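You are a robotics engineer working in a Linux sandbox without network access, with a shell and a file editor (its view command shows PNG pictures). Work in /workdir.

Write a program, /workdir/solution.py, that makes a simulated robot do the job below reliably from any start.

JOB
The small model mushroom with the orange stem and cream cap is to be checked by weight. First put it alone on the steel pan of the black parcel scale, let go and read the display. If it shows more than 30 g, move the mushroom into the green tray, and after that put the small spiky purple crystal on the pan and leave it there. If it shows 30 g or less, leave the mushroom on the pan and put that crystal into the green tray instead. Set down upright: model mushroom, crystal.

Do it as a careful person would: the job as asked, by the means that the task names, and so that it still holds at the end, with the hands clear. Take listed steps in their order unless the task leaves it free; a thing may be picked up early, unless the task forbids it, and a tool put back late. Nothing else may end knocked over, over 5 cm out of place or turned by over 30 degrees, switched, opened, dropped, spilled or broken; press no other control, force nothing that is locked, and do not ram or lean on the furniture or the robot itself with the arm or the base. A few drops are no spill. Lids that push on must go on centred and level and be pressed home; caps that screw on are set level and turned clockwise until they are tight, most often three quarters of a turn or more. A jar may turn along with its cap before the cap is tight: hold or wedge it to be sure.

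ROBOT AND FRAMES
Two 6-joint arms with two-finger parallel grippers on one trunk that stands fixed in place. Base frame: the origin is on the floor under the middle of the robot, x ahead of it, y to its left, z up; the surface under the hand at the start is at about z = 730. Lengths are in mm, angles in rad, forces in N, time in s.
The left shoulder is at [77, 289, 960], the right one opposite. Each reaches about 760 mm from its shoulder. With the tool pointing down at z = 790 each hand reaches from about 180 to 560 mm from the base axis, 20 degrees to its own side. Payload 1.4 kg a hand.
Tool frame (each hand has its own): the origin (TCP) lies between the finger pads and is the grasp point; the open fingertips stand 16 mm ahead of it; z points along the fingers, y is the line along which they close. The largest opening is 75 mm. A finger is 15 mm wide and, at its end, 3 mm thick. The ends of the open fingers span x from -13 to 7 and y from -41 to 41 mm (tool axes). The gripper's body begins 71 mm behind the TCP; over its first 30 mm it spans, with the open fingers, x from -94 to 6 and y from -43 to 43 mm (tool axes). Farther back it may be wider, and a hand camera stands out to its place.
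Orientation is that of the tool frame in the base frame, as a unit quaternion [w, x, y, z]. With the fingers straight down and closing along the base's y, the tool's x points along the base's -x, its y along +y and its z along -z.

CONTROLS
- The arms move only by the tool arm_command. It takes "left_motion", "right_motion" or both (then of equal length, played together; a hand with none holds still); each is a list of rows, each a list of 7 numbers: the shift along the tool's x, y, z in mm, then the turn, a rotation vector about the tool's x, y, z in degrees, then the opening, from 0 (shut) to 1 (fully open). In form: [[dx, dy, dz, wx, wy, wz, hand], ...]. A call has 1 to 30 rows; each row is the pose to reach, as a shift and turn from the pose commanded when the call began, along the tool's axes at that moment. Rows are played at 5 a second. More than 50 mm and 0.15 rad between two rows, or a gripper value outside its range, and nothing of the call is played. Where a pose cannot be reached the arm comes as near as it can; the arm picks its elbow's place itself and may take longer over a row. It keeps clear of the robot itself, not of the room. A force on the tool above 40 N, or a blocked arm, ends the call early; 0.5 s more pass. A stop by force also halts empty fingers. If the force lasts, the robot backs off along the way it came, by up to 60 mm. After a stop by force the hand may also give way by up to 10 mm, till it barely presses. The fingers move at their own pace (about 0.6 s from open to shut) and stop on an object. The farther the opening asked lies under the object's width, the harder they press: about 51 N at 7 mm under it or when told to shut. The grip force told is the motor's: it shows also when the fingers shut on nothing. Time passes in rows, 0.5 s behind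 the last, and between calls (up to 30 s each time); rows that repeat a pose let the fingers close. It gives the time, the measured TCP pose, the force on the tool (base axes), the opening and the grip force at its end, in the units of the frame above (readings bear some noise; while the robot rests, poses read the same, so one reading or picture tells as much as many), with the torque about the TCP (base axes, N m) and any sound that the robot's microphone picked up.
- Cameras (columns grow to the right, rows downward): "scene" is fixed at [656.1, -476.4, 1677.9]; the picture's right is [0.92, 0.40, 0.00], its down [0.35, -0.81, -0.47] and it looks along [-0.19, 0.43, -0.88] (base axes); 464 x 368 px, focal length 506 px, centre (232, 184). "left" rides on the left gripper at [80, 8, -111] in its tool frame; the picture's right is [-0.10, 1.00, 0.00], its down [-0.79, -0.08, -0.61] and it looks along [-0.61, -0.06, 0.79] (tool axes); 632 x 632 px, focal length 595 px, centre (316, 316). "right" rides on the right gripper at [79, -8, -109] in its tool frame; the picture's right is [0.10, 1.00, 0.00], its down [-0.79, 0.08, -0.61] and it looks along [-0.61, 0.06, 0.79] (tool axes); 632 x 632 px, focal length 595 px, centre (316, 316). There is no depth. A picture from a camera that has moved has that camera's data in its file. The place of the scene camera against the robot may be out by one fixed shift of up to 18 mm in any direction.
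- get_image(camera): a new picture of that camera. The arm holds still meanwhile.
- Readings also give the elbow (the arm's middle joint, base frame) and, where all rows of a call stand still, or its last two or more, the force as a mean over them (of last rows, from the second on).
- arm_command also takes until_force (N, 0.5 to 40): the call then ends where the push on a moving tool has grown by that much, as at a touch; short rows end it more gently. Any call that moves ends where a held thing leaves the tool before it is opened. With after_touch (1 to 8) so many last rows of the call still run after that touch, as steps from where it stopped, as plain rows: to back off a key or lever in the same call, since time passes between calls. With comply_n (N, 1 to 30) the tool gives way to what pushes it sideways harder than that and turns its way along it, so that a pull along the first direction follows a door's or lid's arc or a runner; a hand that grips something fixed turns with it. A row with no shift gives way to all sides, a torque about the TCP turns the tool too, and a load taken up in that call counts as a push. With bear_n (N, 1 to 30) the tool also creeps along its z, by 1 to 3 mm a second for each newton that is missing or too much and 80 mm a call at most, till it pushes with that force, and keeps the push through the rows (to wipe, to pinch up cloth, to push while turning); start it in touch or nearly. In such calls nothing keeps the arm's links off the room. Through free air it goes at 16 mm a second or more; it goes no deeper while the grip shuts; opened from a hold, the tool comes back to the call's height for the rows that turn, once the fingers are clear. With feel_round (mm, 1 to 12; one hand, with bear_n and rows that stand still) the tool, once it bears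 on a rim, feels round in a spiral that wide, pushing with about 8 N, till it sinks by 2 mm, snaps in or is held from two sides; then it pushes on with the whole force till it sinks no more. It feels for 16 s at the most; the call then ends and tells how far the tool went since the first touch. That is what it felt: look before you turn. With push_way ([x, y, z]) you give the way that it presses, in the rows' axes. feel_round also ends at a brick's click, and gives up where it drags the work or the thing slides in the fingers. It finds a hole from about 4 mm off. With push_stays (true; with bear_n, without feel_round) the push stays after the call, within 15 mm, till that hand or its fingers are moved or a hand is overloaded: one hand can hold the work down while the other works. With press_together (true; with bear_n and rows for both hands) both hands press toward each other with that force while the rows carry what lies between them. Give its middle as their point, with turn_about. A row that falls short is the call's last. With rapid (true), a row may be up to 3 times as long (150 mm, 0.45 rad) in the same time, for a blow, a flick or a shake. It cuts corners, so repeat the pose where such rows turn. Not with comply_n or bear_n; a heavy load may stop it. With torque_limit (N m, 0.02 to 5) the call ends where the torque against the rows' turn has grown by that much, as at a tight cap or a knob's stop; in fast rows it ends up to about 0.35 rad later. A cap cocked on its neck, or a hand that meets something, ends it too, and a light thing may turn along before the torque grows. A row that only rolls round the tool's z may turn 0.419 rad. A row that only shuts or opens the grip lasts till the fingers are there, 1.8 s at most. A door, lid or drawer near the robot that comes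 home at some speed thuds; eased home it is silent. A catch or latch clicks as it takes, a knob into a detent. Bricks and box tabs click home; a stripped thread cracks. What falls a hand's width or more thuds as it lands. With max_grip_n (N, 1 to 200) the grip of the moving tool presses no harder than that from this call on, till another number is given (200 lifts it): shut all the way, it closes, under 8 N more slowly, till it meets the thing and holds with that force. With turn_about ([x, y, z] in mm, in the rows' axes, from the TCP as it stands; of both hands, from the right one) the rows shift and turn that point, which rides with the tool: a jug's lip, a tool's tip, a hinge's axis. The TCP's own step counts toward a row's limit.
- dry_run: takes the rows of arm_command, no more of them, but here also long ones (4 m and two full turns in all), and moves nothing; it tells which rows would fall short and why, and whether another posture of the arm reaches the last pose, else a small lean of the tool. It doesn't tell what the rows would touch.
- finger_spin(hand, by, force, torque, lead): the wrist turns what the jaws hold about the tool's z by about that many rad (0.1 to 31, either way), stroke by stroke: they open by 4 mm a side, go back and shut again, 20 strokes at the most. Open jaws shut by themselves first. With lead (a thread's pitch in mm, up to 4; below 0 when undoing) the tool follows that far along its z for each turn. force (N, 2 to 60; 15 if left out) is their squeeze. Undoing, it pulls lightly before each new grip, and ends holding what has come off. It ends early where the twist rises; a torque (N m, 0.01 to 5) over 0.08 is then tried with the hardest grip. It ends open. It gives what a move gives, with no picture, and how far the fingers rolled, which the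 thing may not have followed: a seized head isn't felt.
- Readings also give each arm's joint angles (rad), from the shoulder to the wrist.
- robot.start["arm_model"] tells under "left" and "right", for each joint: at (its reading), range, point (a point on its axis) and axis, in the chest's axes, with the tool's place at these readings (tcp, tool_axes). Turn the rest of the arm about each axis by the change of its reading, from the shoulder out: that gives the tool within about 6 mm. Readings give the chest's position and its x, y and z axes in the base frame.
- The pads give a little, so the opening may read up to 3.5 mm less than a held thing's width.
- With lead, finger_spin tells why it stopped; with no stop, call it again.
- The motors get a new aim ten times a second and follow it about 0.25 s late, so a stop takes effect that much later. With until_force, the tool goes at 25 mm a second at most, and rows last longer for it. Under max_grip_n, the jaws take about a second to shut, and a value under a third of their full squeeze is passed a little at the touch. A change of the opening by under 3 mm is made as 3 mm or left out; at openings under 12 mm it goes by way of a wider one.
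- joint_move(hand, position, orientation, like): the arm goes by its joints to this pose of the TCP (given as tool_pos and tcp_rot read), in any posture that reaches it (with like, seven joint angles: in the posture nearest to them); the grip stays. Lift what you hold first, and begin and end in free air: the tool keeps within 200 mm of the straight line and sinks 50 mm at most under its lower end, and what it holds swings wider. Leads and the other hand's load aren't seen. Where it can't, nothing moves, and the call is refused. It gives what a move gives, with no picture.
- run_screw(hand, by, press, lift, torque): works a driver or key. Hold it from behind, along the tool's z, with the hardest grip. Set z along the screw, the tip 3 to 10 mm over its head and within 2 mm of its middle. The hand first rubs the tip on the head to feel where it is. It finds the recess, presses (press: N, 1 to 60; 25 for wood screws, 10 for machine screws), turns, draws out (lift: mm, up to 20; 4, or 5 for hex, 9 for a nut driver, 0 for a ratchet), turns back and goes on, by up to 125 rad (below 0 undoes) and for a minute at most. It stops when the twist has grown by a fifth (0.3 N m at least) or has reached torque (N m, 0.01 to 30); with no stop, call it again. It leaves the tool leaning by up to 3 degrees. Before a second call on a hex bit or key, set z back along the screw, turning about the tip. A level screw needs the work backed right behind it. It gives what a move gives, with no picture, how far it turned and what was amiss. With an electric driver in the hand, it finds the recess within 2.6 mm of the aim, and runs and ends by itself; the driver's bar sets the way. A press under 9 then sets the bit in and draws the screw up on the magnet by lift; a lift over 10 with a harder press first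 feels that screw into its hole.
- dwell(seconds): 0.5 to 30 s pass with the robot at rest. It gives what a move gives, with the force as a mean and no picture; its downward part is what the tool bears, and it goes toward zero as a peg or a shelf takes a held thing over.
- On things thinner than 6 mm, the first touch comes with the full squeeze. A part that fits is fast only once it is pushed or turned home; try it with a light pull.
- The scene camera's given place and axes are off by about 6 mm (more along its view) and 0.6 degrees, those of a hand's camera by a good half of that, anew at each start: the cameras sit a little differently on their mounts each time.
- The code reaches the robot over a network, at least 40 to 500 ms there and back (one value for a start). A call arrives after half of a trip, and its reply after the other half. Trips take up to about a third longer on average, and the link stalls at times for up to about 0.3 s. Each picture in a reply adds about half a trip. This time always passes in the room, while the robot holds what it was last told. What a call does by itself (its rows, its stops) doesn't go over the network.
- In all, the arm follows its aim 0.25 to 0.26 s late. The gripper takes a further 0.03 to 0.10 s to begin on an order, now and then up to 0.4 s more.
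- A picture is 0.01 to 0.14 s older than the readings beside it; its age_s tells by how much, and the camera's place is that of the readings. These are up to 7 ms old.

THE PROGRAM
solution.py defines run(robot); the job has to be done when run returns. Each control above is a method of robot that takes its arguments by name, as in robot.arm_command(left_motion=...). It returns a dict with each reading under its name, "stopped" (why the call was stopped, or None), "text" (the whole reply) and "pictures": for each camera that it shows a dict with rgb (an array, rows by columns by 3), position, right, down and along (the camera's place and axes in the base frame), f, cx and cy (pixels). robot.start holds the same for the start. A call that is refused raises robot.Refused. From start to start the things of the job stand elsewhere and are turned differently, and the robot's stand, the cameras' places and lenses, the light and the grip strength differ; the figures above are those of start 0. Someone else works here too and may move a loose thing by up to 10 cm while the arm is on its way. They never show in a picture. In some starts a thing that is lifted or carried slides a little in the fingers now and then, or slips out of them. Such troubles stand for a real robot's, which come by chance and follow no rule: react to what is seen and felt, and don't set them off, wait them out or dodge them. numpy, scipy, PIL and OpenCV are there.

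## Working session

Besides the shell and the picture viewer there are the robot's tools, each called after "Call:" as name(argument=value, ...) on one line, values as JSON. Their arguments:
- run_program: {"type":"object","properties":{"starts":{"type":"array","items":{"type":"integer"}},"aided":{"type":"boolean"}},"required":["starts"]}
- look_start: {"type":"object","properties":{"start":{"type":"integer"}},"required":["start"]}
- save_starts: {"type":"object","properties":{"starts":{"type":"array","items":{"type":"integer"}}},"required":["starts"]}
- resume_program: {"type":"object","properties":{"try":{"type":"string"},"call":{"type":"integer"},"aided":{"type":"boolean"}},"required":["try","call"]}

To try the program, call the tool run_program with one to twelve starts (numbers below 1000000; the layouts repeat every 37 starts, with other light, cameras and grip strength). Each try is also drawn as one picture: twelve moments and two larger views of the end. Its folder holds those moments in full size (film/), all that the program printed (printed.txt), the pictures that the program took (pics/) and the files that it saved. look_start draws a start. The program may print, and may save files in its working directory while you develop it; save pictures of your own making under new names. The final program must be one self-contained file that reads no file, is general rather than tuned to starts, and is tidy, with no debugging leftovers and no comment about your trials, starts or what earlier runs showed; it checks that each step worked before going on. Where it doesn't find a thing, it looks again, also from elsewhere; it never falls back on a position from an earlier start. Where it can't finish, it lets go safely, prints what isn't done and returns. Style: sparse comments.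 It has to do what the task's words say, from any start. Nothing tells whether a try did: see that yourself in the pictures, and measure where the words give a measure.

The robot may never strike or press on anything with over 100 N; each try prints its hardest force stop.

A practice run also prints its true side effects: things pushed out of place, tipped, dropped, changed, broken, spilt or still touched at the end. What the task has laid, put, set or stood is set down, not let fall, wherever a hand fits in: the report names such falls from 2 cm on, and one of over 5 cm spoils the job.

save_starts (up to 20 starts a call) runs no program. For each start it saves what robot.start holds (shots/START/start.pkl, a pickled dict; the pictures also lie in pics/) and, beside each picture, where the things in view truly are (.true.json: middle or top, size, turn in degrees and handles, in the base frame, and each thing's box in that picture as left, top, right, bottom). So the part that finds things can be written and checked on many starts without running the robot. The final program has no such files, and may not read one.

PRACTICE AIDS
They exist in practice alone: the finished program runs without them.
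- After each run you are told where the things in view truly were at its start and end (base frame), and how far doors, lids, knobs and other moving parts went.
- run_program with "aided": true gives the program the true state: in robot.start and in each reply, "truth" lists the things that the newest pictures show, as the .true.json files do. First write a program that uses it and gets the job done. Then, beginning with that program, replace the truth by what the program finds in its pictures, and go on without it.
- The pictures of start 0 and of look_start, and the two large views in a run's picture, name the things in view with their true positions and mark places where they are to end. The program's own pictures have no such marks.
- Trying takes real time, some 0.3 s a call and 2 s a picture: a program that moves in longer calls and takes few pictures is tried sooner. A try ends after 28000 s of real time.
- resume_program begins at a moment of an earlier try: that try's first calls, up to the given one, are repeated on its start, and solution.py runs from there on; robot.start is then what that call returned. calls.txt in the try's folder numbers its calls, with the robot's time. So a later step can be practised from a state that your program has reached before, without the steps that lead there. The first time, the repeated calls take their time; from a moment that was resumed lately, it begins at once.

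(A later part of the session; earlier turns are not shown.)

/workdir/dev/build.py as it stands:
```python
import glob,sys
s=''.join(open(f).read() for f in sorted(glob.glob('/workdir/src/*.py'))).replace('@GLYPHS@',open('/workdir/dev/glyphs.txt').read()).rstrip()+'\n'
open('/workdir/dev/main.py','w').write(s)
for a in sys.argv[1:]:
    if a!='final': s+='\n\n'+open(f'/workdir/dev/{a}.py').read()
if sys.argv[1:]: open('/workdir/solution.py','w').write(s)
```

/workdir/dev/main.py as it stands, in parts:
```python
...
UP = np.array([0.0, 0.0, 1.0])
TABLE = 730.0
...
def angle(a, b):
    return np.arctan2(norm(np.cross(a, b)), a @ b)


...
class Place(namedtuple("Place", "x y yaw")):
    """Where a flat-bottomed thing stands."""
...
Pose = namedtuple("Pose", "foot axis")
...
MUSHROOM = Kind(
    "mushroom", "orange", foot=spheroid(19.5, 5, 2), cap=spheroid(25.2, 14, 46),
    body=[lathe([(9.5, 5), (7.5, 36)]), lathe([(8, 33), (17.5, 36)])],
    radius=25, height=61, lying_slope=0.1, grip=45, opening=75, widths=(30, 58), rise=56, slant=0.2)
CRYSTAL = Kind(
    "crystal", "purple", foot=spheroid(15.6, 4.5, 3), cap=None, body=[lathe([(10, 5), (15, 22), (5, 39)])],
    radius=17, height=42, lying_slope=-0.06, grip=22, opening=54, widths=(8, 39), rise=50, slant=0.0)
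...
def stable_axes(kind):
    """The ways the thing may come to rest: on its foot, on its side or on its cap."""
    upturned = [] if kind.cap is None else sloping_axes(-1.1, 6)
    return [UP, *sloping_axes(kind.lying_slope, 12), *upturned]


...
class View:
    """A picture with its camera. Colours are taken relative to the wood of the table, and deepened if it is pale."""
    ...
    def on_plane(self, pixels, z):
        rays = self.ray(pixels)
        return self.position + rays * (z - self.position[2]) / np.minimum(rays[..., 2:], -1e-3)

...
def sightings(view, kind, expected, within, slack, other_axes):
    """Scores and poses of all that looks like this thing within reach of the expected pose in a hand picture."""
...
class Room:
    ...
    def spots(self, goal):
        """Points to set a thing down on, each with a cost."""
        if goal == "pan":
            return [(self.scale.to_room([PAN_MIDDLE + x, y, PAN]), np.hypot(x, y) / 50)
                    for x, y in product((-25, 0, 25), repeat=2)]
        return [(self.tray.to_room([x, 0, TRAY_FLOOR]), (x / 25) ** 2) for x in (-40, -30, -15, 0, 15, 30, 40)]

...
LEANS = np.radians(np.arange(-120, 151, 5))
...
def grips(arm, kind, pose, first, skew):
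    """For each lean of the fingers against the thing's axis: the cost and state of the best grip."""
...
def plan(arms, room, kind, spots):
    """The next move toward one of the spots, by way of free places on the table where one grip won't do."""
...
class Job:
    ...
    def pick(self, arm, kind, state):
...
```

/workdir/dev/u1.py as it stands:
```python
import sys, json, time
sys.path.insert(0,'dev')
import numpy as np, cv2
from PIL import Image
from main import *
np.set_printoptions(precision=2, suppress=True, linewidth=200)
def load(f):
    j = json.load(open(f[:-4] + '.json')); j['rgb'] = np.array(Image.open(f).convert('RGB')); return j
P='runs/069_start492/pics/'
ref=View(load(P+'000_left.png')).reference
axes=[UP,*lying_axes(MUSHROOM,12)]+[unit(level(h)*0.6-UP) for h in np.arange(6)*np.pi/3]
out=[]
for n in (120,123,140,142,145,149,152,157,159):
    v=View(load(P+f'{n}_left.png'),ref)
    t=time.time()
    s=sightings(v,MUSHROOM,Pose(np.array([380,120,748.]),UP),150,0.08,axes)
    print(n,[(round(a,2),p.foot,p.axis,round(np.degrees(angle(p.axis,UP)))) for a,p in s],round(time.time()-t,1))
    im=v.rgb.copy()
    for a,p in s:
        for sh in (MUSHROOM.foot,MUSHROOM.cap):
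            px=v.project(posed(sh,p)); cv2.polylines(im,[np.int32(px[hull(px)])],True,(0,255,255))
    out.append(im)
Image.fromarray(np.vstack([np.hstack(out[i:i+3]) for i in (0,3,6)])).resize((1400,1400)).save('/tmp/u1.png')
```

```bash
cd /workdir && awk '{n=substr($2,2)+0; if (n>=112 && n<=135) print}' runs/072_start20/log.txt | grep -v nudge | sed 's/array//g; s/  */ /g' | cut -c1-170; cat > dev/u3.py <<'E'
exec(open('dev/u1.py').read().split("P='runs")[0])
import glob, random
from multiprocessing import Pool
cv2.setNumThreads(1)
def one(f):
    ref=View(load(f.rsplit('/',1)[0]+'/000_'+f.rsplit('_',1)[1])).reference
    v=View(load(f),ref)
    s=sightings(v,MUSHROOM,Pose(v.on_plane([316,250],740),UP),450,0.08,stable_axes(MUSHROOM))
    return f,[(round(float(a),2),np.round(p.foot),round(np.degrees(angle(p.axis,UP)))) for a,p in s]
if __name__=='__main__':
    fs=[f for f in glob.glob('runs/06[789]_*/pics/*t.png') if '492' not in f]; random.seed(0); random.shuffle(fs)
    with Pool(2) as p: r=p.map(one,fs[:420],4)
    print(len(r),'with sighting',sum(bool(s) for _,s in r))
    for f,s in r:
        if any(a>50 for _,_,a in s): print(f,s)
E
OMP_NUM_THREADS=1 timeout 560 python3 dev/u3.py
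```

```text
177.4 #112 follow l to [ 453. 152.2 804.8 -116.4 0.1 -26.8] err [-3.1 2.2 -6. 0. -0.7 0. ] lead [ 3.8 -3.6 9.5] w 44.7
177.4 #113 check_hold grip in tool [-12.1 -1.7 3.6] axis [ -8.3 -22.5] foot [450.4 164.3 830.8] true ([442.0, 147.0, 797.0], 153, 90.0)
177.4 #113 pick ok
177.4 #113 route [447.5 334.3 770.2 -82.7 -0.3 -5.5] [278. 257.7 782.9 -42.2 0. 18.1] cost [0.7 0.3 0.1]
184.5 #114 follow l to [373.1 292.2 775. -33.1 0.4 44.3] err [-4.9 0.6 -4. 0.2 -0.4 -0.9] lead [ 1.3 -1.2 0.9] w 44.7
184.5 #115 check_hold grip in tool [-12.3 -1.6 4.4] axis [ 49.8 -28.1] foot [338.2 307. 773.2] true ([360.0, 279.0, 775.0], 83, -103.0)
185.7 #116 follow l to [372.6 292.6 775.4 -33.4 0.5 45. ] err [ 0.8 0.2 0.8 0.1 0.3 -0. ] lead [ 3.5 -0.7 4.5] w 44.7
185.7 #117 check_hold grip in tool [-12.3 -1.7 4.5] axis [ 49.4 -28.5] foot [343.1 307.2 777.4] true ([364.0, 279.0, 780.0], 82, -99.0)
187.2 #119 follow l to [372.5 292.6 760.4 -33.4 0.5 45. ] err [-1. -0.1 -0.4 -0.2 -0.2 -0.1] lead [ 1.6 -0.7 0.4] w 44.6
187.2 #120 check_hold grip in tool [-12.2 -1.8 4.4] axis [ 49.2 -28.8] foot [341.7 307.1 760.8] true ([363.0, 279.0, 764.0], 82, -100.0)
195.7 #129 grip 53.5 53.6 [370. 290.7 745.4]
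197.1 #130 grip 66.0 66.6 [368.8 291.7 745.1]
199.6 #132 JOINT_MOVE
200.4 #132 follow TROUBLE the left arm fell short
200.4 #132 place TROUBLE the left arm fell short
201.4 #134 JOINT_MOVE
202.3 #134 follow TROUBLE the left arm fell short
202.3 #134 route [343.9 314.8 824. -29.1 0.3 36.4] [ 331.6 462.1 1057.2 27.6 0. 28.5] cost [0.8 0.1 0. ]
205.8 #135 follow l to [ 272.2 497.8 1010. 43. 0. 20.1] err [ 0.5 0.2 2.1 0.1 -0. 0.5] lead [-0.1 1.8 -3.6] w 66.6
420 with sighting 275
runs/067_start495/pics/022_right.png [(1.13, array([1153., -128.,  543.]), 123)]
runs/067_start495/pics/043_right.png [(1.45, array([ 581., -178.,  725.]), 4), (1.14, array([1297., -290.,  869.]), 90)]
runs/068_start513/pics/034_right.png [(1.19, array([ 407., -103.,  490.]), 140), (1.18, array([729.,  97., 480.]), 135)]
runs/069_start500/pics/100_left.png [(1.53, array([404.,  85., 782.]), 2), (1.24, array([1554., -423.,  691.]), 87), (1.14, array([1988., -593.,  966.]), 128)]
runs/067_start491/pics/034_right.png [(1.28, array([374., -89., 501.]), 142), (1.14, array([ 709., -113.,  741.]), 3)]
runs/067_start499/pics/073_left.png [(1.14, array([598., -51., 625.]), 133)]
runs/068_start508/pics/107_left.png [(1.54, array([633.,  88., 781.]), 3), (1.13, array([1362., -300.,  639.]), 96)]
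runs/069_start503/pics/018_left.png [(1.31, array([ 884., -768.,  233.]), 124)]
runs/069_start488/pics/137_left.png [(1.16, array([ 361., -513.,  711.]), 98)]
runs/068_start506/pics/121_left.png [(1.14, array([ 409., -519.,  643.]), 113)]
runs/067_start497/pics/071_left.png [(1.17, array([548.,  -8., 610.]), 133)]
runs/069_start488/pics/029_right.png [(1.24, array([416., -96., 510.]), 136)]
runs/069_start507/pics/030_right.png [(1.22, array([594.,  40., 453.]), 136)]
runs/069_start486/pics/052_right.png [(1.42, array([475.,  78., 749.]), 3), (1.12, array([1687., -315.,  821.]), 78)]
runs/067_start502/pics/135_left.png [(1.29, array([ 408., -431.,  675.]), 107)]
runs/067_start481/pics/027_right.png [(1.22, array([1554.,  -24.,  263.]), 126)]
runs/067_start502/pics/000_left.png [(1.25, array([1965., -402.,  200.]), 140)]
runs/069_start490/pics/055_right.png [(1.6, array([ 583., -147.,  718.]), 11), (1.12, array([1087.,  147.,  634.]), 98)]
runs/069_start490/pics/029_right.png [(1.4, array([ 547., -190.,  722.]), 8), (1.14, array([536., -18., 459.]), 138)]
runs/069_start498/pics/143_left.png [(1.37, array([687.,  61., 766.]), 3), (1.14, array([1581., -742., 1042.]), 97)]
runs/069_start500/pics/133_left.png [(1.19, array([ 413., -538.,  683.]), 111)]
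runs/067_start483/pics/029_right.png [(1.44, array([ 511., -213.,  722.]), 4), (1.3, array([ 475., -119.,  490.]), 143)]
runs/068_start515/pics/032_right.png [(1.16, array([590., -66., 509.]), 136), (1.47, array([ 632., -194.,  755.]), 3)]
runs/067_start499/pics/022_right.png [(1.21, array([ 907., -403.,  419.]), 132)]
runs/068_start510/pics/032_right.png [(1.21, array([469., -34., 522.]), 137), (1.18, array([1030.,  450.,  274.]), 86)]
runs/067_start502/pics/035_right.png [(1.13, array([456., -32., 505.]), 137), (1.17, array([558., -21., 674.]), 11)]
runs/067_start483/pics/127_left.png [(1.18, array([1631.,   -2.,  479.]), 107)]
runs/069_start486/pics/069_left.png [(1.47, array([465.,  69., 767.]), 1), (1.16, array([1975., -568.,  371.]), 117)]
runs/069_start484/pics/074_left.png [(1.21, array([554.,  17., 600.]), 142)]
runs/067_start483/pics/106_left.png [(1.44, array([666., 158., 746.]), 1), (1.14, array([1071., -267.,  678.]), 108)]
runs/069_start484/pics/142_left.png [(1.19, array([1306., -271.,  599.]), 99)]
runs/068_start509/pics/024_right.png [(1.46, array([ 536., -187.,  729.]), 4), (1.22, array([1139., -226., 1026.]), 95)]
runs/068_start506/pics/118_left.png [(1.22, array([ 415., -508.,  626.]), 119)]
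runs/067_start483/pics/019_right.png [(1.46, array([ 534., -206.,  736.]), 2), (1.13, array([1191., -280., 1049.]), 99)]
runs/069_start500/pics/029_right.png [(1.68, array([ 489., -266.,  740.]), 4), (1.17, array([ 486., -145.,  502.]), 135)]
runs/067_start485/pics/135_right.png [(1.25, array([1610.,  690.,  549.]), 103)]
runs/067_start495/pics/020_right.png [(1.43, array([ 518., -200.,  722.]), 3), (1.17, array([ 947., -285., 1028.]), 99), (1.17, array([1078.,  -97.,  583.]), 115)]
runs/069_start484/pics/092_left.png [(1.49, array([464.,  93., 773.]), 3), (1.13, array([ 1152., -1030.,   722.]), 88)]
runs/067_start483/pics/130_left.png [(1.14, array([1901.,  -39.,  454.]), 104)]
runs/068_start508/pics/091_left.png [(1.47, array([467., 138., 758.]), 2), (1.13, array([1449., -623., 1123.]), 96)]
runs/068_start509/pics/130_left.png [(1.14, array([1060.,  -52.,  671.]), 107)]
runs/069_start496/pics/061_left.png [(1.25, array([567., -25., 630.]), 133)]
runs/068_start506/pics/031_right.png [(1.63, array([ 476., -215.,  746.]), 3), (1.17, array([509., -80., 524.]), 135)]
runs/067_start483/pics/010_left.png [(1.22, array([1685., -521.,  352.]), 108)]
runs/068_start517/pics/000_right.png [(1.13, array([529., -28., 395.]), 152)]
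runs/067_start502/pics/027_right.png [(1.61, array([533., -81., 740.]), 3), (1.12, array([1758.,   55.,  209.]), 108)]
```

Call:
run_program(starts=[14,26,5,17], aided=true)

```text
start 14: the program ran to its end; ended at 381 s after 247 calls; force stops 0; side effects: none; picture: runs/073_start14/film.png
truly, at the start (base frame, mm): model mushroom middle [522.0, -160.0, 761.0], turned -107.0 degrees; parcel scale pan top [468.0, 90.0, 748.0], turned -90.0 degrees; finished parts tray middle [695.0, 152.0, 740.0], turned 90.0 degrees; model crystal middle [510.0, -67.0, 751.0], turned -166.0 degrees; parcel scale tare button middle [364.0, 35.0, 749.0], slid to -0.0 (shut 0.0, open 2.0); parcel scale middle [450.0, 90.0, 739.0], turned -90.0 degrees; ring diorama middle [450.0, -365.0, 829.0], turned -142.0 degrees; model cat middle [369.0, -268.0, 750.0], turned -126.0 degrees; model penguin middle [385.0, -150.0, 747.0], turned -144.0 degrees; model turtle middle [386.0, -208.0, 738.0], turned -121.0 degrees; model frog middle [450.0, -160.0, 745.0], turned -142.0 degrees
truly, at the end (base frame, mm): model mushroom middle [703.0, 154.0, 765.0], turned 53.0 degrees; parcel scale pan top [468.0, 90.0, 748.0], turned -90.0 degrees; finished parts tray middle [695.0, 152.0, 740.0], turned 90.0 degrees; model crystal middle [479.0, 85.0, 769.0], turned -157.0 degrees; ring diorama middle [450.0, -365.0, 829.0], turned -142.0 degrees; model cat middle [369.0, -268.0, 750.0], turned -126.0 degrees; model turtle middle [386.0, -208.0, 738.0], turned -121.0 degrees
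truly, parts that move: parcel scale tare button slides from 0 (shut) to 2 (open) mm: -0 at the start, -0 to -0 on the way, -0 at the end; first jointed lizard sixth link turns from -30 (shut) to 30 (open) degrees: -14 at the start, -14 to -14 on the way, -14 at the end; first jointed lizard fifth link turns from -30 (shut) to 30 (open) degrees: -22 at the start, -22 to -22 on the way, -22 at the end; first jointed lizard fourth link turns from -30 (shut) to 30 (open) degrees: -16 at the start, -16 to -16 on the way, -16 at the end; second jointed lizard sixth link turns from -30 (shut) to 30 (open) degrees: -14 at the start, -14 to -14 on the way, -14 at the end; first jointed lizard third link turns from -30 (shut) to 30 (open) degrees: 8 at the start, 8 to 8 on the way, 8 at the end; first jointed lizard second link turns from -30 (shut) to 30 (open) degrees: 18 at the start, 18 to 18 on the way, 18 at the end; second jointed lizard fifth link turns from -30 (shut) to 30 (open) degrees: -22 at the start, -22 to -22 on the way, -22 at the end
Trying again: the mushroom is not where it was.
Trying again: laid on its side.
Trying again: put on its cap.
Trying again: the mushroom is not where it was set down.
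The display shows 55 g.
Done.

start 26: the program ran to its end; ended at 412 s after 243 calls; force stops 0; side effects: none; picture: runs/073_start26/film.png
truly, at the start (base frame, mm): model mushroom middle [653.0, -229.0, 761.0], turned -95.0 degrees; parcel scale pan top [518.0, 140.0, 748.0], turned -90.0 degrees; finished parts tray middle [681.0, 166.0, 740.0], turned 88.0 degrees; model crystal middle [530.0, 10.0, 751.0], turned 107.0 degrees; parcel scale tare button middle [414.0, 85.0, 749.0], slid to -0.0 (shut 0.0, open 2.0); parcel scale middle [500.0, 140.0, 739.0], turned -90.0 degrees; ring diorama middle [500.0, -315.0, 829.0], turned -142.0 degrees; model penguin middle [435.0, -100.0, 747.0], turned -144.0 degrees; model frog middle [500.0, -110.0, 745.0], turned -142.0 degrees; model cat middle [419.0, -218.0, 750.0], turned -126.0 degrees; model turtle middle [436.0, -158.0, 738.0], turned -121.0 degrees
truly, at the end (base frame, mm): model mushroom middle [686.0, 165.0, 765.0], turned -32.0 degrees; parcel scale pan top [518.0, 140.0, 748.0], turned -90.0 degrees; finished parts tray middle [681.0, 166.0, 740.0], turned 88.0 degrees; model crystal middle [521.0, 141.0, 769.0], turned 119.0 degrees; ring diorama middle [500.0, -315.0, 829.0], turned -142.0 degrees; model cat middle [419.0, -218.0, 750.0], turned -126.0 degrees
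truly, parts that move: parcel scale tare button slides from 0 (shut) to 2 (open) mm: -0 at the start, -0 to -0 on the way, -0 at the end; first jointed lizard sixth link turns from -30 (shut) to 30 (open) degrees: -14 at the start, -14.9 to -14 on the way, -14.9 at the end; first jointed lizard fifth link turns from -30 (shut) to 30 (open) degrees: -22 at the start, -25.8 to -22 on the way, -25.8 at the end; first jointed lizard fourth link turns from -30 (shut) to 30 (open) degrees: -16 at the start, -19.2 to -16 on the way, -19.2 at the end; first jointed lizard third link turns from -30 (shut) to 30 (open) degrees: 8 at the start, 7.1 to 8 on the way, 7.1 at the end; first jointed lizard second link turns from -30 (shut) to 30 (open) degrees: 18 at the start, 17.9 to 18 on the way, 17.9 at the end; second jointed lizard sixth link turns from -30 (shut) to 30 (open) degrees: -14 at the start, -14 to -14 on the way, -14 at the end; second jointed lizard fifth link turns from -30 (shut) to 30 (open) degrees: -22 at the start, -22 to -22 on the way, -22 at the end
Trying again: laid on its side.
Trying again: put on its cap.
Trying again: the mushroom is not where it was set down.
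The display shows 55 g.
Done.

start 5: the program ran to its end; ended at 333 s after 215 calls; force stops 0; side effects: none; picture: runs/073_start5/film.png
truly, at the start (base frame, mm): model mushroom middle [563.0, -235.0, 761.0], turned -171.0 degrees; parcel scale pan top [468.0, 90.0, 748.0], turned -90.0 degrees; finished parts tray middle [655.0, 105.0, 740.0], turned 112.0 degrees; model crystal middle [416.0, -32.0, 751.0], turned 120.0 degrees; parcel scale tare button middle [364.0, 35.0, 749.0], slid to -0.0 (shut 0.0, open 2.0); parcel scale middle [450.0, 90.0, 739.0], turned -90.0 degrees; ring diorama middle [450.0, -365.0, 829.0], turned -142.0 degrees; model cat middle [370.0, -268.0, 750.0], turned -126.0 degrees; model penguin middle [385.0, -150.0, 747.0], turned -144.0 degrees; model frog middle [450.0, -160.0, 745.0], turned -142.0 degrees; model turtle middle [386.0, -208.0, 738.0], turned -121.0 degrees
truly, at the end (base frame, mm): model mushroom middle [662.0, 104.0, 765.0], turned -28.0 degrees; parcel scale pan top [468.0, 90.0, 748.0], turned -90.0 degrees; finished parts tray middle [655.0, 105.0, 740.0], turned 112.0 degrees; model crystal middle [462.0, 93.0, 769.0], turned 139.0 degrees; ring diorama middle [450.0, -365.0, 829.0], turned -142.0 degrees; model cat middle [370.0, -268.0, 750.0], turned -126.0 degrees; model turtle middle [386.0, -208.0, 738.0], turned -121.0 degrees; model penguin middle [385.0, -150.0, 747.0], turned -144.0 degrees
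truly, parts that move: parcel scale tare button slides from 0 (shut) to 2 (open) mm: -0 at the start, -0 to -0 on the way, -0 at the end; first jointed lizard sixth link turns from -30 (shut) to 30 (open) degrees: -14 at the start, -14 to -14 on the way, -14 at the end; first jointed lizard fifth link turns from -30 (shut) to 30 (open) degrees: -22 at the start, -22 to -22 on the way, -22 at the end; first jointed lizard fourth link turns from -30 (shut) to 30 (open) degrees: -16 at the start, -16 to -16 on the way, -16 at the end; first jointed lizard third link turns from -30 (shut) to 30 (open) degrees: 8 at the start, 8 to 8 on the way, 8 at the end; first jointed lizard second link turns from -30 (shut) to 30 (open) degrees: 18 at the start, 18 to 18 on the way, 18 at the end; second jointed lizard sixth link turns from -30 (shut) to 30 (open) degrees: -14 at the start, -14 to -14 on the way, -14 at the end; second jointed lizard fifth link turns from -30 (shut) to 30 (open) degrees: -22 at the start, -22 to -22 on the way, -22 at the end
Trying again: laid on its side.
Trying again: put on its cap.
Trying again: the mushroom is not where it was set down.
The display shows 55 g.
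Done.

start 17: the program ran to its end; ended at 771 s after 274 calls; force stops 0; side effects: mushroom tipped; picture: runs/073_start17/film.png
truly, at the start (base frame, mm): model mushroom middle [560.0, -248.0, 761.0], turned -65.0 degrees; parcel scale pan top [468.0, 40.0, 748.0], turned -90.0 degrees; finished parts tray middle [690.0, 26.0, 740.0], turned -73.0 degrees; model crystal middle [538.0, -127.0, 751.0], turned 9.0 degrees; ring diorama middle [450.0, -415.0, 829.0], turned -142.0 degrees; parcel scale tare button middle [364.0, -15.0, 749.0], slid to -0.0 (shut 0.0, open 2.0); model cat middle [369.0, -318.0, 750.0], turned -126.0 degrees; parcel scale middle [450.0, 40.0, 739.0], turned -90.0 degrees; model turtle middle [386.0, -258.0, 738.0], turned -121.0 degrees; model penguin middle [385.0, -200.0, 747.0], turned -144.0 degrees; model frog middle [450.0, -210.0, 745.0], turned -142.0 degrees
truly, at the end (base frame, mm): model mushroom middle [562.0, -5.0, 761.0], turned -69.0 degrees; parcel scale pan top [468.0, 40.0, 748.0], turned -90.0 degrees; finished parts tray middle [690.0, 26.0, 740.0], turned -73.0 degrees; model crystal middle [538.0, -127.0, 751.0], turned 9.0 degrees; ring diorama middle [450.0, -415.0, 829.0], turned -142.0 degrees; model cat middle [369.0, -318.0, 750.0], turned -126.0 degrees; model turtle middle [386.0, -258.0, 738.0], turned -121.0 degrees; model penguin middle [385.0, -200.0, 747.0], turned -144.0 degrees; model frog middle [450.0, -210.0, 745.0], turned -142.0 degrees
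truly, parts that move: parcel scale tare button slides from 0 (shut) to 2 (open) mm: -0 at the start, -0 to -0 on the way, -0 at the end; first jointed lizard sixth link turns from -30 (shut) to 30 (open) degrees: -14 at the start, -14 to -14 on the way, -14 at the end; first jointed lizard fifth link turns from -30 (shut) to 30 (open) degrees: -22 at the start, -22 to -22 on the way, -22 at the end; first jointed lizard fourth link turns from -30 (shut) to 30 (open) degrees: -16 at the start, -16 to -16 on the way, -16 at the end; second jointed lizard sixth link turns from -30 (shut) to 30 (open) degrees: -14 at the start, -14 to -14 on the way, -14 at the end; first jointed lizard third link turns from -30 (shut) to 30 (open) degrees: 8 at the start, 8 to 8 on the way, 8 at the end; first jointed lizard second link turns from -30 (shut) to 30 (open) degrees: 18 at the start, 18 to 18 on the way, 18 at the end; second jointed lizard fifth link turns from -30 (shut) to 30 (open) degrees: -22 at the start, -22 to -22 on the way, -22 at the end
The display shows 55 g.
Trying again: laid on its side.
Trying again: the left arm fell short.
Trying again: the mushroom is not where it was.
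Trying again: the left arm fell short.
Trying again: the left arm fell short.
Trying again: the left arm fell short.
Trying again: the mushroom is not where it was.
Trying again: the mushroom is not where it was.
Trying again: the right arm fell short.
Trying again: the left arm fell short.
Trying again: the mushroom is not where it was.
Trying again: the left arm fell short.
Stopped: the mushroom could not be brought to the tray. Not done: standing the mushroom on the tray; standing the crystal on the pan; the last check.
```

```bash
cd /workdir; grep -E "MOVED|TOPPLE|UPTURNED|TROUBLE|measure|grip 0|follow|route" runs/073_start17/log.txt | sed -n '/TOPPLE/,$p' | sed 's/array//g; s/; the commanded.*//; s/  */ /g; s/mushroom//; s/ lead .*//' | head -60 | cut -c1-160
```

```text
147.3 #73 TOPPLE  [557.7 55.5 748. ] 239.58224439835752 [546.3 33.8 793.2 -55.9 49.2 31.1]
147.3 #73 route [463.2 52.6 800.4 -39.1 16.5 44.3] [481.3 37.3 795.3 -49.3 32.8 38. ] cost [0. 0.1 0.2]
153.8 #74 follow l to [546.3 33.8 808.2 -55.9 49.2 31.1] err [-3.2 1.2 -3.6 -1. -1. -1.4]
155.4 #75 follow l to [546.3 33.8 793.2 -55.9 49.2 31.1] err [ 2.3 -0.2 2.3 0.3 0.2 0.6]
159.3 #77 follow l to [546.3 33.8 838.2 -55.9 49.2 31.1] err [-1. 2. -1.9 -0.4 0. -0.5]
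164.4 #78 grip 0 0.0 [546.1 36.3 838.2]
166.4 #79 route [519.6 10. 838.6 -53.1 49.4 25.8] [256.9 473.9 985.1 38.5 0. 16.5] cost [34.9 0.2 0. ]
171.6 #80 follow l to [ 272.2 497.8 1010. 43. 0. 20.1] err [-1.9 0.5 -1.6 -0.2 0.5 -0.4]
171.6 #81 route [336.3 363.7 970. 19.2 0.3 18.8] [402.2 229.1 931.7 -4.4 0.2 18. ] cost [0. 0. 0.]
176.7 #82 follow l to [468.2 94.5 893.3 -28. 0. 17.2] err [-0.4 1.5 -0.3 0. -0. 0.1]
176.7 #83 measure  (([586. , 24.1, 749.3]), ([-38.3, -35. ])) exp [586.6 20.4 730. ] true ([562.0, -5.0, 761.0], 63, -69.0)
176.7 #83 route [349.2 247.5 876.9 -43.4 -0.1 8.4] [ 518.4 15.9 837.3 -133.9 11.5 -8.8] cost [ 0.1 0.6 80.9]
187.9 #84 follow l to [ 561.6 16.8 828.5 -137.6 11.5 0. ] err [ 0. 3.1 2.4 0.5 -0. -0. ]
187.9 #85 measure  (([585.6, 26.3, 762.5]), ([-42.9, -37.6])) exp [586. 24.1 746.9] true ([562.0, -5.0, 761.0], 63, -69.0)
191.4 #86 follow l to [ 558. 16.9 829.5 -138.7 11.5 0. ] err [-0.3 2.3 -8.4 0.2 -0.7 0.3]
192.6 #87 follow l to [ 558. 16.9 829.5 -138.7 11.5 0. ] err [ 1.2 -0.6 3.3 -0.3 0.5 -0.5]
193.9 #88 follow l to [ 558. 16.9 829.5 -138.7 11.5 0. ] err [-0.3 1.8 -4.8 0.2 -0.6 0.1]
195.2 #89 follow l to [ 558. 16.9 829.5 -138.7 11.5 0. ] err [-0.9 -0.6 2.5 -0.1 -0.2 0.1]
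195.2 #90 measure  (([586.6, 23.6, 761. ]), ([-42.9, -37.5])) exp [585.6 26.3 762.5] true ([562.0, -5.0, 761.0], 63, -69.0)
198.6 #91 follow l to [ 559. 14.3 827.9 -138.8 11.5 0. ] err [-0.9 1. 1.2 0.1 0.1 -0.1]
198.6 #92 measure  (([586. , 23.5, 760.9]), ([-43. , -37.4])) exp [586.6 23.6 761. ] true ([562.0, -5.0, 761.0], 63, -69.0)
204.1 #94 follow TROUBLE the left arm fell short
204.1 #94 pick TROUBLE the left arm fell short
207.2 #96 follow TROUBLE the left arm fell short
207.2 #96 route [ 448.8 2.6 890.6 -114.8 6.1 24.2] [329.8 326.9 873.9 -6.3 3. 16.7] cost [30. 0.5 0. ]
213.7 #97 follow l to [ 272.2 497.8 1010. 43. 0. 20.1] err [-1. -0.5 -2.3 -0.1 0.2 -0.1]
213.7 #98 route [336.9 363. 969.6 19.2 0.2 19. ] [402.6 228.7 931.5 -4.4 0.1 18.1] cost [0. 0. 0.]
219.0 #99 follow l to [468.3 94.5 893.3 -28. 0. 17.2] err [-0.5 1.1 0.7 0.2 0.2 0.1]
219.0 #100 measure  (([589.1, 16.3, 732.8]), ([0., 0.])) exp [586.7 20.4 730. ] true ([562.0, -5.0, 761.0], 63, -69.0)
219.0 #100 route [480.1 77.2 868.7 -23.9 0.1 26.5] [492.7 58.5 843.1 -19.8 0. 35.8] cost [0. 0. 0.]
225.3 #101 follow l to [505.3 39.9 817.6 -15.7 0. 45. ] err [-0.4 0.8 -0.2 -0.2 0.1 -0.3]
225.3 #102 measure  None exp [589.1 16.3 730. ] true ([562.0, -5.0, 761.0], 63, -69.0)
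225.3 #102 pick TROUBLE the  is not where it was
232.7 #103 route [407.9 238.4 882. -2.9 0. 31.3] [339.7 385.3 948.9 17.7 0. 27.6] cost [0. 0. 0.]
237.4 #104 follow l to [ 272.2 497.8 1010. 43. 0. 20.1] err [-0.6 -0.4 -1. -0.2 0.1 -0.3]
237.4 #105 route [337.2 363.1 970.5 19.2 0.1 18.9] [402.7 228.7 931.9 -4.4 0. 18. ] cost [0. 0. 0.]
242.7 #106 follow l to [468.3 94.4 893.3 -28. 0. 17.2] err [-1. -0.9 0.7 0. -0.1 0.3]
242.7 #107 measure  None exp [586.7 20.3 730. ] true ([562.0, -5.0, 761.0], 63, -69.0)
242.7 #107 route [473.6 85.9 896.5 -14.8 -0.1 15.8] [458.8 60.7 890.8 -4.9 -0.1 16.7] cost [0. 0. 0.1]
248.7 #108 follow l to [447.1 14.6 893.3 6.4 0. 17.2] err [ 0.8 0.7 1.7 -0. -0.3 0.3]
248.7 #109 measure  None exp [586.7 20.3 730. ] true ([562.0, -5.0, 761.0], 63, -69.0)
248.7 #109 route [457.2 65.6 903.6 -5.3 -0.3 15.6] [445.8 78.9 906.3 -24.3 -0.1 16.8] cost [0.1 0. 0. ]
254.2 #110 follow l to [437.8 70.4 911.3 -32.6 0. 17.2] err [-0. 0.8 -2.6 0.1 0.1 -0.2]
254.2 #111 measure  None exp [549.9 -12.9 748. ] true ([562.0, -5.0, 761.0], 63, -69.0)
254.2 #111 route [441.8 64.1 912.2 -19.3 0.1 15.5] [424.5 38.8 907.7 -9.5 0. 16.5] cost [0. 0. 0.1]
262.1 #112 follow l to [410.3 -7.4 911.3 1.8 0. 17.2] err [ 0.5 -1. 0.8 0.1 -0.3 -0.1]
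262.1 #113 measure  None exp [549.9 -12.9 748. ] true ([562.0, -5.0, 761.0], 63, -69.0)
262.1 #113 route [442.5 18.4 902.7 -7.2 -0.2 17.2] [459.4 40.4 901.6 -14.4 -0.1 16.8] cost [0.1 0. 0. ]
268.1 #114 follow l to [471. 90.9 893.3 -28.2 0. 17.2] err [ 0.4 0.9 -2.2 0.2 0. -0.2]
268.1 #115 measure  None exp [589.1 16.3 730. ] true ([562.0, -5.0, 761.0], 63, -69.0)
268.1 #115 route [470.3 76.3 899.3 -22.4 0. 20. ] [469.3 60.6 907.5 -16.7 0. 22.9] cost [0. 0. 0.]
273.3 #116 follow l to [468.4 44.9 915.6 -11. 0. 25.8] err [-0.8 0.1 -2. -0. -0.3 -0.4]
273.3 #117 measure  (([588.5, 23.1, 748.5]), ([-38.8, -34. ])) exp [589.1 16.3 730. ] true ([562.0, -5.0, 761.0], 63, -69.0)
273.3 #117 route [240.5 119.4 929.8 -56.2 3.6 24.8] [ 476.4 41.2 824.5 -121.5 7.5 1.9] cost [ 0. 0.5 129.6]
284.0 #118 follow l to [ 564.1 16.5 828.7 -138.8 11.5 0. ] err [-3.3 2.6 1.7 0.1 0.4 -0. ]
284.0 #119 measure  (([586. , 23.3, 751. ]), ([-39.4, -32.9])) exp [588.5 23.1 746.8] true ([562.0, -5.0, 761.0], 63, -69.0)
286.4 #120 follow l to [ 561.6 17.5 833.4 -139.9 11.5 0. ] err [-0.9 -0.9 2.5 -0.2 0.2 -0.3]
286.4 #121 measure  (([584. , 23. , 752.1]), ([-40.2, -32.3])) exp [586. 23.3 751. ] true ([562.0, -5.0, 761.0], 63, -69.0)
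292.0 #123 follow TROUBLE the left arm fell short
292.0 #123 pick TROUBLE the left arm fell short
```

View /workdir/runs/073_start17/film.png

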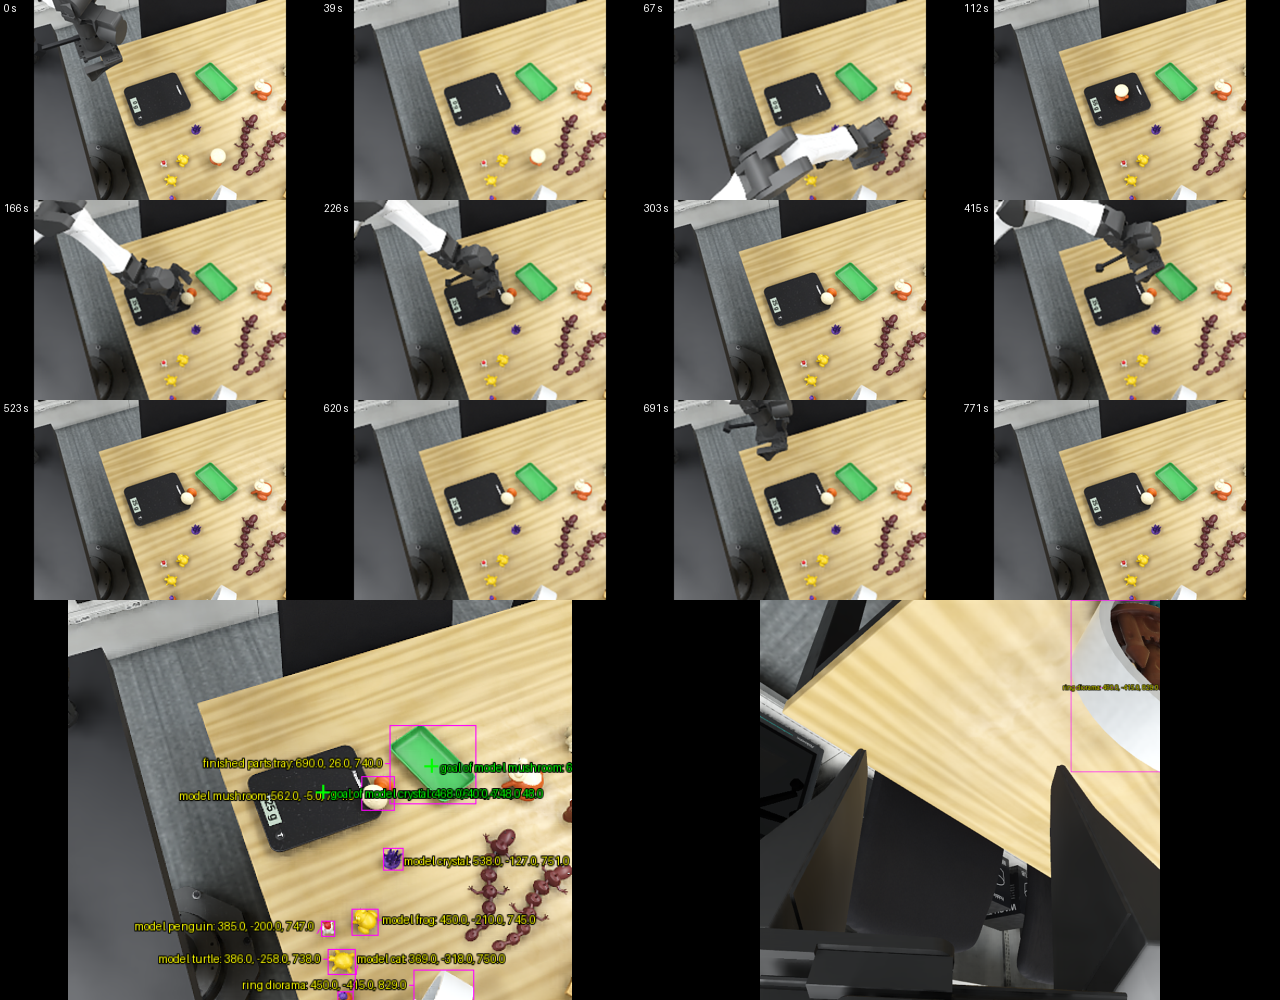

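```bash
cd /workdir && grep -E "cheapest|survey|calibrate" runs/073_start17/log.txt | sed 's/array//g; s/  */ /g' | awk '!($3=="survey" && s++>0)' | head -24 | cut -c1-170; grep align runs/073_start17/log.txt | head -8 | cut -c1-170
cat > dev/u4.py <<'E'
import sys, pickle
sys.path.insert(0,'dev')
from main import *
np.set_printoptions(precision=1, suppress=True, linewidth=200)
class R: start = pickle.load(open('shots/112/start.pkl','rb'))
j=Job(R); r=j.room; r.unknown_below=TABLE
r.scale=Place(452,52,0); r.tray=Place(692,38,np.radians(-73))
r.poses[CRYSTAL]=Pose(np.array([540,-115,730.]),UP)
a=np.radians([-38.3,-35]); r.poses[MUSHROOM]=p=Pose(np.array([586,24.1,746.9]),np.r_[a,np.sqrt(1-a@a)])
for arm in j.arms:
    c,s=grips(arm,MUSHROOM,p,True,0)
    for i in np.argsort(c)[:4]: print(arm.side,round(c[i],1),np.degrees(LEANS[i]).round(),s[i,:3],np.degrees(s[i,3:]))
m=plan(j.arms,r,MUSHROOM,r.spots('tray')); print(m.arm.side,m.pick[:3],np.degrees(m.pick[3:]),m.drop[:3],np.degrees(m.drop[3:]))
E
python3 dev/u4.py
```

```text
 7.6 #5 survey [453.8 46.5 0. ] [695.9 38.8 1.9] [([450.0, 40.0, 739.0], -90.0), ([690.0, 26.0, 740.0], -73.0)]
 18.7 #11 calibrate left (0, 3) [453.8 46.5 0. ] [692.5 35.8 1.9] eye 2 [ 1.5 -1.1 3.8]
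 30.7 #16 calibrate right (0, 3) [453.8 46.5 0. ] [693.6 36.3 1.9] eye 2 [ 1.2 -0.1 -0.3]
 44.3 #22 cheapest_move 6.0 ('right', ([ 560.7, -236.7, 763.6, -5.5, 0. , 25. ]), ([465.7, 41.6, 781.6, 40.1, 0. , 25. ]))
111.1 #57 cheapest_move 10.0 ('left', ([470.5, 47.9, 779.3, -31.6, 0. , 50. ]), ([682.4, 66.1, 765.3, -33.1, 0. , 50. ]))
176.7 #83 cheapest_move 3129.8 ('left', ([552.4, -5. , 775.5, 42.4, -11.5, -30.1]), ([ 593. , -185.1, 751.3, -30. , 0. , 58. ]))
176.7 #83 cheapest_move 2337.3 ('left', ([ 560.9, 0.8, 772.5, -137.6, 11.5, 40.1]), ([471.8, 44.9, 779.3, 90. , 0. , -48. ]))
176.7 #83 cheapest_move 2587.5 ('left', ([552.4, -5. , 775.5, 42.4, -11.5, -30.1]), ([681.5, 69.8, 755.3, -60. , 0. , 58. ]))
176.7 #83 cheapest_move 2837.7 ('left', ([552.4, -5. , 775.5, 42.4, -11.5, -30.1]), ([697.8, 10.6, 755.3, -30. , 0. , 58. ]))
176.7 #83 cheapest_move 2958.3 ('left', ([ 560.9, 0.8, 772.5, -137.6, 11.5, 40.1]), ([699.1, 20.4, 765.3, 120. , 0. , -48. ]))
176.7 #83 cheapest_move 3214.6 ('left', ([ 560.9, 0.8, 772.5, -137.6, 11.5, 40.1]), ([ 630.9, -125.5, 761.3, 120. , 0. , -48. ]))
176.7 #83 cheapest_move 2830.6 ('left', ([ 560.9, 0.8, 772.5, -137.6, 11.5, 40.1]), ([694.5, 34.7, 765.3, 120. , 0. , -48. ]))
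176.7 #83 cheapest_move 3144.0 ('left', ([552.4, -5. , 775.5, 42.4, -11.5, -30.1]), ([ 563.1, -215. , 751.3, -60. , 0. , 58. ]))
176.7 #83 cheapest_move 2338.0 ('left', ([ 560.9, 0.8, 772.5, -137.6, 11.5, 40.1]), ([446.8, 44.6, 779.3, 90. , 0. , -48. ]))
176.7 #83 cheapest_move 2958.3 ('left', ([ 560.9, 0.8, 772.5, -137.6, 11.5, 40.1]), ([699.1, 20.4, 765.3, 120. , 0. , -48. ]))
176.7 #83 cheapest_move 3166.4 ('left', ([552.4, -5. , 775.5, 42.4, -11.5, -30.1]), ([ 625. , -153.1, 751.3, -30. , 0. , 58. ]))
176.7 #83 cheapest_move 2692.3 ('left', ([552.4, -5. , 775.5, 42.4, -11.5, -30.1]), ([ 531.1, -215. , 751.3, -60. , 0. , 58. ]))
176.7 #83 cheapest_move 2675.1 ('left', ([552.4, -5. , 775.5, 42.4, -11.5, -30.1]), ([464.3, -92. , 751.3, 0. , 0. , 58. ]))
176.7 #83 cheapest_move 2673.7 ('left', ([ 560.9, 0.8, 772.5, -137.6, 11.5, 40.1]), ([689.9, 49. , 765.3, 120. , 0. , -48. ]))
219.0 #100 cheapest_move 11.6 ('left', ([585.7, 17.3, 761.6, -15.7, 0. , 45. ]), ([678. , 75.5, 765.6, -20. , 0. , 45. ]))
273.3 #117 cheapest_move 3311.1 ('left', ([554.5, -5.1, 775.9, 41.2, -11.5, -30.8]), ([ 593. , -185.1, 751.3, -30. , 0. , 58. ]))
273.3 #117 cheapest_move 2533.5 ('left', ([ 563.1, 0.5, 772.7, -138.8, 11.5, 40.8]), ([471.8, 44.9, 779.3, 90. , 0. , -48. ]))
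273.3 #117 cheapest_move 2768.8 ('left', ([554.5, -5.1, 775.9, 41.2, -11.5, -30.8]), ([681.5, 69.8, 755.3, -60. , 0. , 58. ]))
273.3 #117 cheapest_move 3019.7 ('left', ([554.5, -5.1, 775.9, 41.2, -11.5, -30.8]), ([697.8, 10.6, 755.3, -30. , 0. , 58. ]))
 15.3 #9 align left True [ 0.1 -3.   4.8  3.8 -1.3  2.2] [ 0.7  0.4 -0.3 -1.3  1.1 -3. ] [-7.9 -0.9  0.7]
 18.7 #11 align left True [ 1.3 -0.   0.3 -0.1 -0.   0.1] [ 0.5  0.4 -0.4 -1.4  1.  -3. ] [-7.1  0.2  1. ]
 26.8 #14 align right True [ 6.3 -1.5  2.  -1.8  0.2 -2.5] [-0.5 -0.2 -0.1  2.   1.2  1.6] [12.5  3.1  3.6]
 30.7 #16 align right True [ 1.9  1.1 -0.8  0.1 -0.3 -0.1] [-0.2 -0.2  0.   1.8  0.8  1.7] [13.9  3.1  3.2]
102.9 #52 align left True [-0.8  2.8 -3.2  0.2  0.  -0.3] [ 0.8 -0.1 -0.3 -1.7  1.  -2.9] [-9.4  1.1  1. ]
105.8 #54 align left True [-0.8 -2.2  0.4 -0.3 -0.2 -0.1] [ 0.8 -0.1 -0.3 -1.5  0.9 -2.6] [-9.6 -1.1  1.1]
117.6 #59 align left True [ 0.2  2.1  0.7  0.2 -0.3  0.2] [ 0.7 -0.1 -0.2 -1.9  0.9 -3. ] [-9.3  2.   1.7]
124.1 #61 align left True [ 0.4 -0.1 -0.7 -0.1 -0.   0. ] [ 0.7 -0.1 -0.2 -1.9  0.8 -3. ] [-8.7  2.3  1. ]
left 7.6 -30.0 [551.1  -8.  777. ] [ 42.4 -11.5  34.9]
left 7.6 -35.0 [551.   -8.  777.6] [ 42.4 -11.5  29.9]
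left 7.7 -25.0 [551.3  -8.  776.5] [ 42.4 -11.5  39.9]
left 7.9 -20.0 [551.5  -8.  775.9] [ 42.4 -11.5  44.9]
right 0.9 -35.0 [551.   -7.9 769.6] [42.4  0.  29.9]
right 1.0 -30.0 [551.   -7.9 769. ] [42.4  0.  34.9]
right 1.1 -25.0 [551.1  -7.8 768.4] [42.4  0.  39.9]
right 1.3 -20.0 [551.2  -7.7 767.9] [42.4  0.  44.9]Traceback (most recent call last):
  File "/workdir/dev/u4.py", line 13, in <module>
    m=plan(j.arms,r,MUSHROOM,r.spots('tray')); print(m.arm.side,m.pick[:3],np.degrees(m.pick[3:]),m.drop[:3],np.degrees(m.drop[3:]))
  File "/workdir/dev/main.py", line 1266, in plan
    points = room.free_points(kind)
  File "/workdir/dev/main.py", line 753, in free_points
    points = self.GRID[::8, ::8][self.inland[::8, ::8]] * [1, 1, 0] + TABLE * UP
                                 ~~~~~~~~~~~^^^^^^^^^^
TypeError: 'NoneType' object is not subscriptable
```

```bash
cd /workdir && echo "WHICH = [(MUSHROOM, PAN), (MUSHROOM, TRAY_FLOOR)]" > dev/which.py && python3 dev/build.py dbg topple which
```

```text
(no output)
```

Call:
run_program(starts=[17], aided=true)

```text
start 17: the program ran to its end; ended at 481 s after 224 calls; force stops 0; side effects: none; picture: runs/074_start17/film.png
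truly, at the start (base frame, mm): model mushroom middle [560.0, -248.0, 761.0], turned -65.0 degrees; parcel scale pan top [468.0, 40.0, 748.0], turned -90.0 degrees; finished parts tray middle [690.0, 26.0, 740.0], turned -73.0 degrees; model crystal middle [538.0, -127.0, 751.0], turned 9.0 degrees; ring diorama middle [450.0, -415.0, 829.0], turned -142.0 degrees; parcel scale tare button middle [364.0, -15.0, 749.0], slid to -0.0 (shut 0.0, open 2.0); model cat middle [369.0, -318.0, 750.0], turned -126.0 degrees; parcel scale middle [450.0, 40.0, 739.0], turned -90.0 degrees; model turtle middle [386.0, -258.0, 738.0], turned -121.0 degrees; model penguin middle [385.0, -200.0, 747.0], turned -144.0 degrees; model frog middle [450.0, -210.0, 745.0], turned -142.0 degrees
truly, at the end (base frame, mm): model mushroom middle [686.0, 52.0, 765.0], turned -69.0 degrees; parcel scale pan top [468.0, 40.0, 748.0], turned -90.0 degrees; finished parts tray middle [693.0, 28.0, 740.0], turned -74.0 degrees; model crystal middle [464.0, 39.0, 769.0], turned 17.0 degrees; ring diorama middle [450.0, -415.0, 829.0], turned -142.0 degrees; model cat middle [369.0, -318.0, 750.0], turned -126.0 degrees; model turtle middle [386.0, -258.0, 738.0], turned -121.0 degrees; model penguin middle [385.0, -200.0, 747.0], turned -144.0 degrees; model frog middle [450.0, -210.0, 745.0], turned -142.0 degrees
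truly, parts that move: parcel scale tare button slides from 0 (shut) to 2 (open) mm: -0 at the start, -0 to -0 on the way, -0 at the end; first jointed lizard sixth link turns from -30 (shut) to 30 (open) degrees: -14 at the start, -14 to -14 on the way, -14 at the end; first jointed lizard fifth link turns from -30 (shut) to 30 (open) degrees: -22 at the start, -22 to -22 on the way, -22 at the end; first jointed lizard fourth link turns from -30 (shut) to 30 (open) degrees: -16 at the start, -16 to -16 on the way, -16 at the end; second jointed lizard sixth link turns from -30 (shut) to 30 (open) degrees: -14 at the start, -14 to -14 on the way, -14 at the end; first jointed lizard third link turns from -30 (shut) to 30 (open) degrees: 8 at the start, 8 to 8 on the way, 8 at the end; first jointed lizard second link turns from -30 (shut) to 30 (open) degrees: 18 at the start, 18 to 18 on the way, 18 at the end; second jointed lizard fifth link turns from -30 (shut) to 30 (open) degrees: -22 at the start, -22 to -22 on the way, -22 at the end
Trying again: the mushroom is not where it was.
The display shows 55 g.
Trying again: laid on its side.
Done.
```

```bash
cd /workdir && grep -E "TOPPLE|cheapest|TROUBLE|measure|grip 0" runs/074_start17/log.txt | sed -n '/TOPPLE/,$p' | sed 's/array//g; s/  */ /g; s/mushroom//' | head -12 | cut -c1-150; python3 dev/build.py dbg resume
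```

```text
180.1 #83 TOPPLE  [555.1 55.5 748. ] 239.58224439835752 [543.4 34. 793.7 -56.3 50.1 30.2]
196.4 #88 grip 0 0.0 [543.3 34.9 837.6]
208.6 #93 measure  None exp [602.4 -18.9 730. ] true ([613.0, -37.0, 752.0], 83, -125.0)
212.9 #95 measure  None exp [602.4 -18.9 730. ] true ([613.0, -37.0, 752.0], 83, -125.0)
219.0 #97 measure  None exp [543.3 34.9 748. ] true ([613.0, -37.0, 752.0], 83, -125.0)
225.1 #99 measure  None exp [543.3 34.9 748. ] true ([613.0, -37.0, 752.0], 83, -125.0)
230.6 #101 measure  None exp [827.8 -78.9 730. ] true ([613.0, -37.0, 752.0], 83, -125.0)
235.5 #103 measure  None exp [827.8 -78.9 730. ] true ([613.0, -37.0, 752.0], 83, -125.0)
241.1 #105 measure  None exp [653.3 34.9 734. ] true ([613.0, -37.0, 752.0], 83, -125.0)
246.3 #107 measure  None exp [653.3 34.9 734. ] true ([613.0, -37.0, 752.0], 83, -125.0)
251.7 #109 measure  None exp [598.3 130.2 730. ] true ([613.0, -37.0, 752.0], 83, -125.0)
256.0 #111 measure  None exp [598.3 130.2 730. ] true ([613.0, -37.0, 752.0], 83, -125.0)
```

Call:
resume_program(try="069_start492", call=96, aided=true)

```text
start 492: the program ran to its end; ended at 498 s after 196 calls; force stops 0; side effects: none; picture: runs/075_start492/film.png
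truly, at the start (base frame, mm): model mushroom middle [521.0, -163.0, 761.0], turned -121.0 degrees; parcel scale pan top [418.0, 140.0, 748.0], turned -90.0 degrees; finished parts tray middle [624.0, 225.0, 740.0], turned 158.0 degrees; model crystal middle [376.0, 14.0, 751.0], turned 130.0 degrees; ring diorama middle [400.0, -315.0, 829.0], turned -142.0 degrees; parcel scale middle [400.0, 140.0, 739.0], turned -90.0 degrees; parcel scale tare button middle [314.0, 85.0, 749.0], slid to -0.0 (shut 0.0, open 2.0); model cat middle [319.0, -218.0, 750.0], turned -126.0 degrees; model turtle middle [336.0, -158.0, 738.0], turned -121.0 degrees; second jointed lizard sixth link middle [595.0, -230.0, 735.0], turned to -14.0 degrees (shut -30.0, open 30.0); first jointed lizard sixth link middle [560.0, -198.0, 735.0], turned to -14.0 degrees (shut -30.0, open 30.0); ring diorama middle [720.0, -330.0, 829.0], turned -145.0 degrees; model penguin middle [335.0, -100.0, 747.0], turned -144.0 degrees; second jointed lizard fifth link middle [622.0, -229.0, 735.0], turned to -22.0 degrees (shut -30.0, open 30.0); model frog middle [400.0, -110.0, 745.0], turned -142.0 degrees; first jointed lizard fifth link middle [588.0, -186.0, 736.0], turned to -22.0 degrees (shut -30.0, open 30.0)
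truly, at the end (base frame, mm): model mushroom middle [653.0, 255.0, 765.0], turned 54.0 degrees; parcel scale pan top [418.0, 140.0, 748.0], turned -90.0 degrees; finished parts tray middle [653.0, 251.0, 740.0], turned 158.0 degrees; model crystal middle [422.0, 146.0, 769.0], turned 158.0 degrees; ring diorama middle [400.0, -315.0, 829.0], turned -142.0 degrees; model cat middle [319.0, -218.0, 750.0], turned -126.0 degrees; model turtle middle [336.0, -158.0, 738.0], turned -121.0 degrees
truly, parts that move: parcel scale tare button slides from 0 (shut) to 2 (open) mm: -0 at the start, -0 to -0 on the way, -0 at the end; second jointed lizard sixth link turns from -30 (shut) to 30 (open) degrees: -14 at the start, -14 to -14 on the way, -14 at the end; first jointed lizard sixth link turns from -30 (shut) to 30 (open) degrees: -14 at the start, -14 to -14 on the way, -14 at the end; second jointed lizard fifth link turns from -30 (shut) to 30 (open) degrees: -22 at the start, -22 to -22 on the way, -22 at the end; first jointed lizard fifth link turns from -30 (shut) to 30 (open) degrees: -22 at the start, -22 to -22 on the way, -22 at the end; first jointed lizard fourth link turns from -30 (shut) to 30 (open) degrees: -16 at the start, -16 to -16 on the way, -16 at the end; first jointed lizard third link turns from -30 (shut) to 30 (open) degrees: 8 at the start, 8 to 8 on the way, 8 at the end; first jointed lizard first link turns from -30 (shut) to 30 (open) degrees: 14 at the start, 14 to 14 on the way, 14 at the end
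The display shows 55 g.
Done.
```

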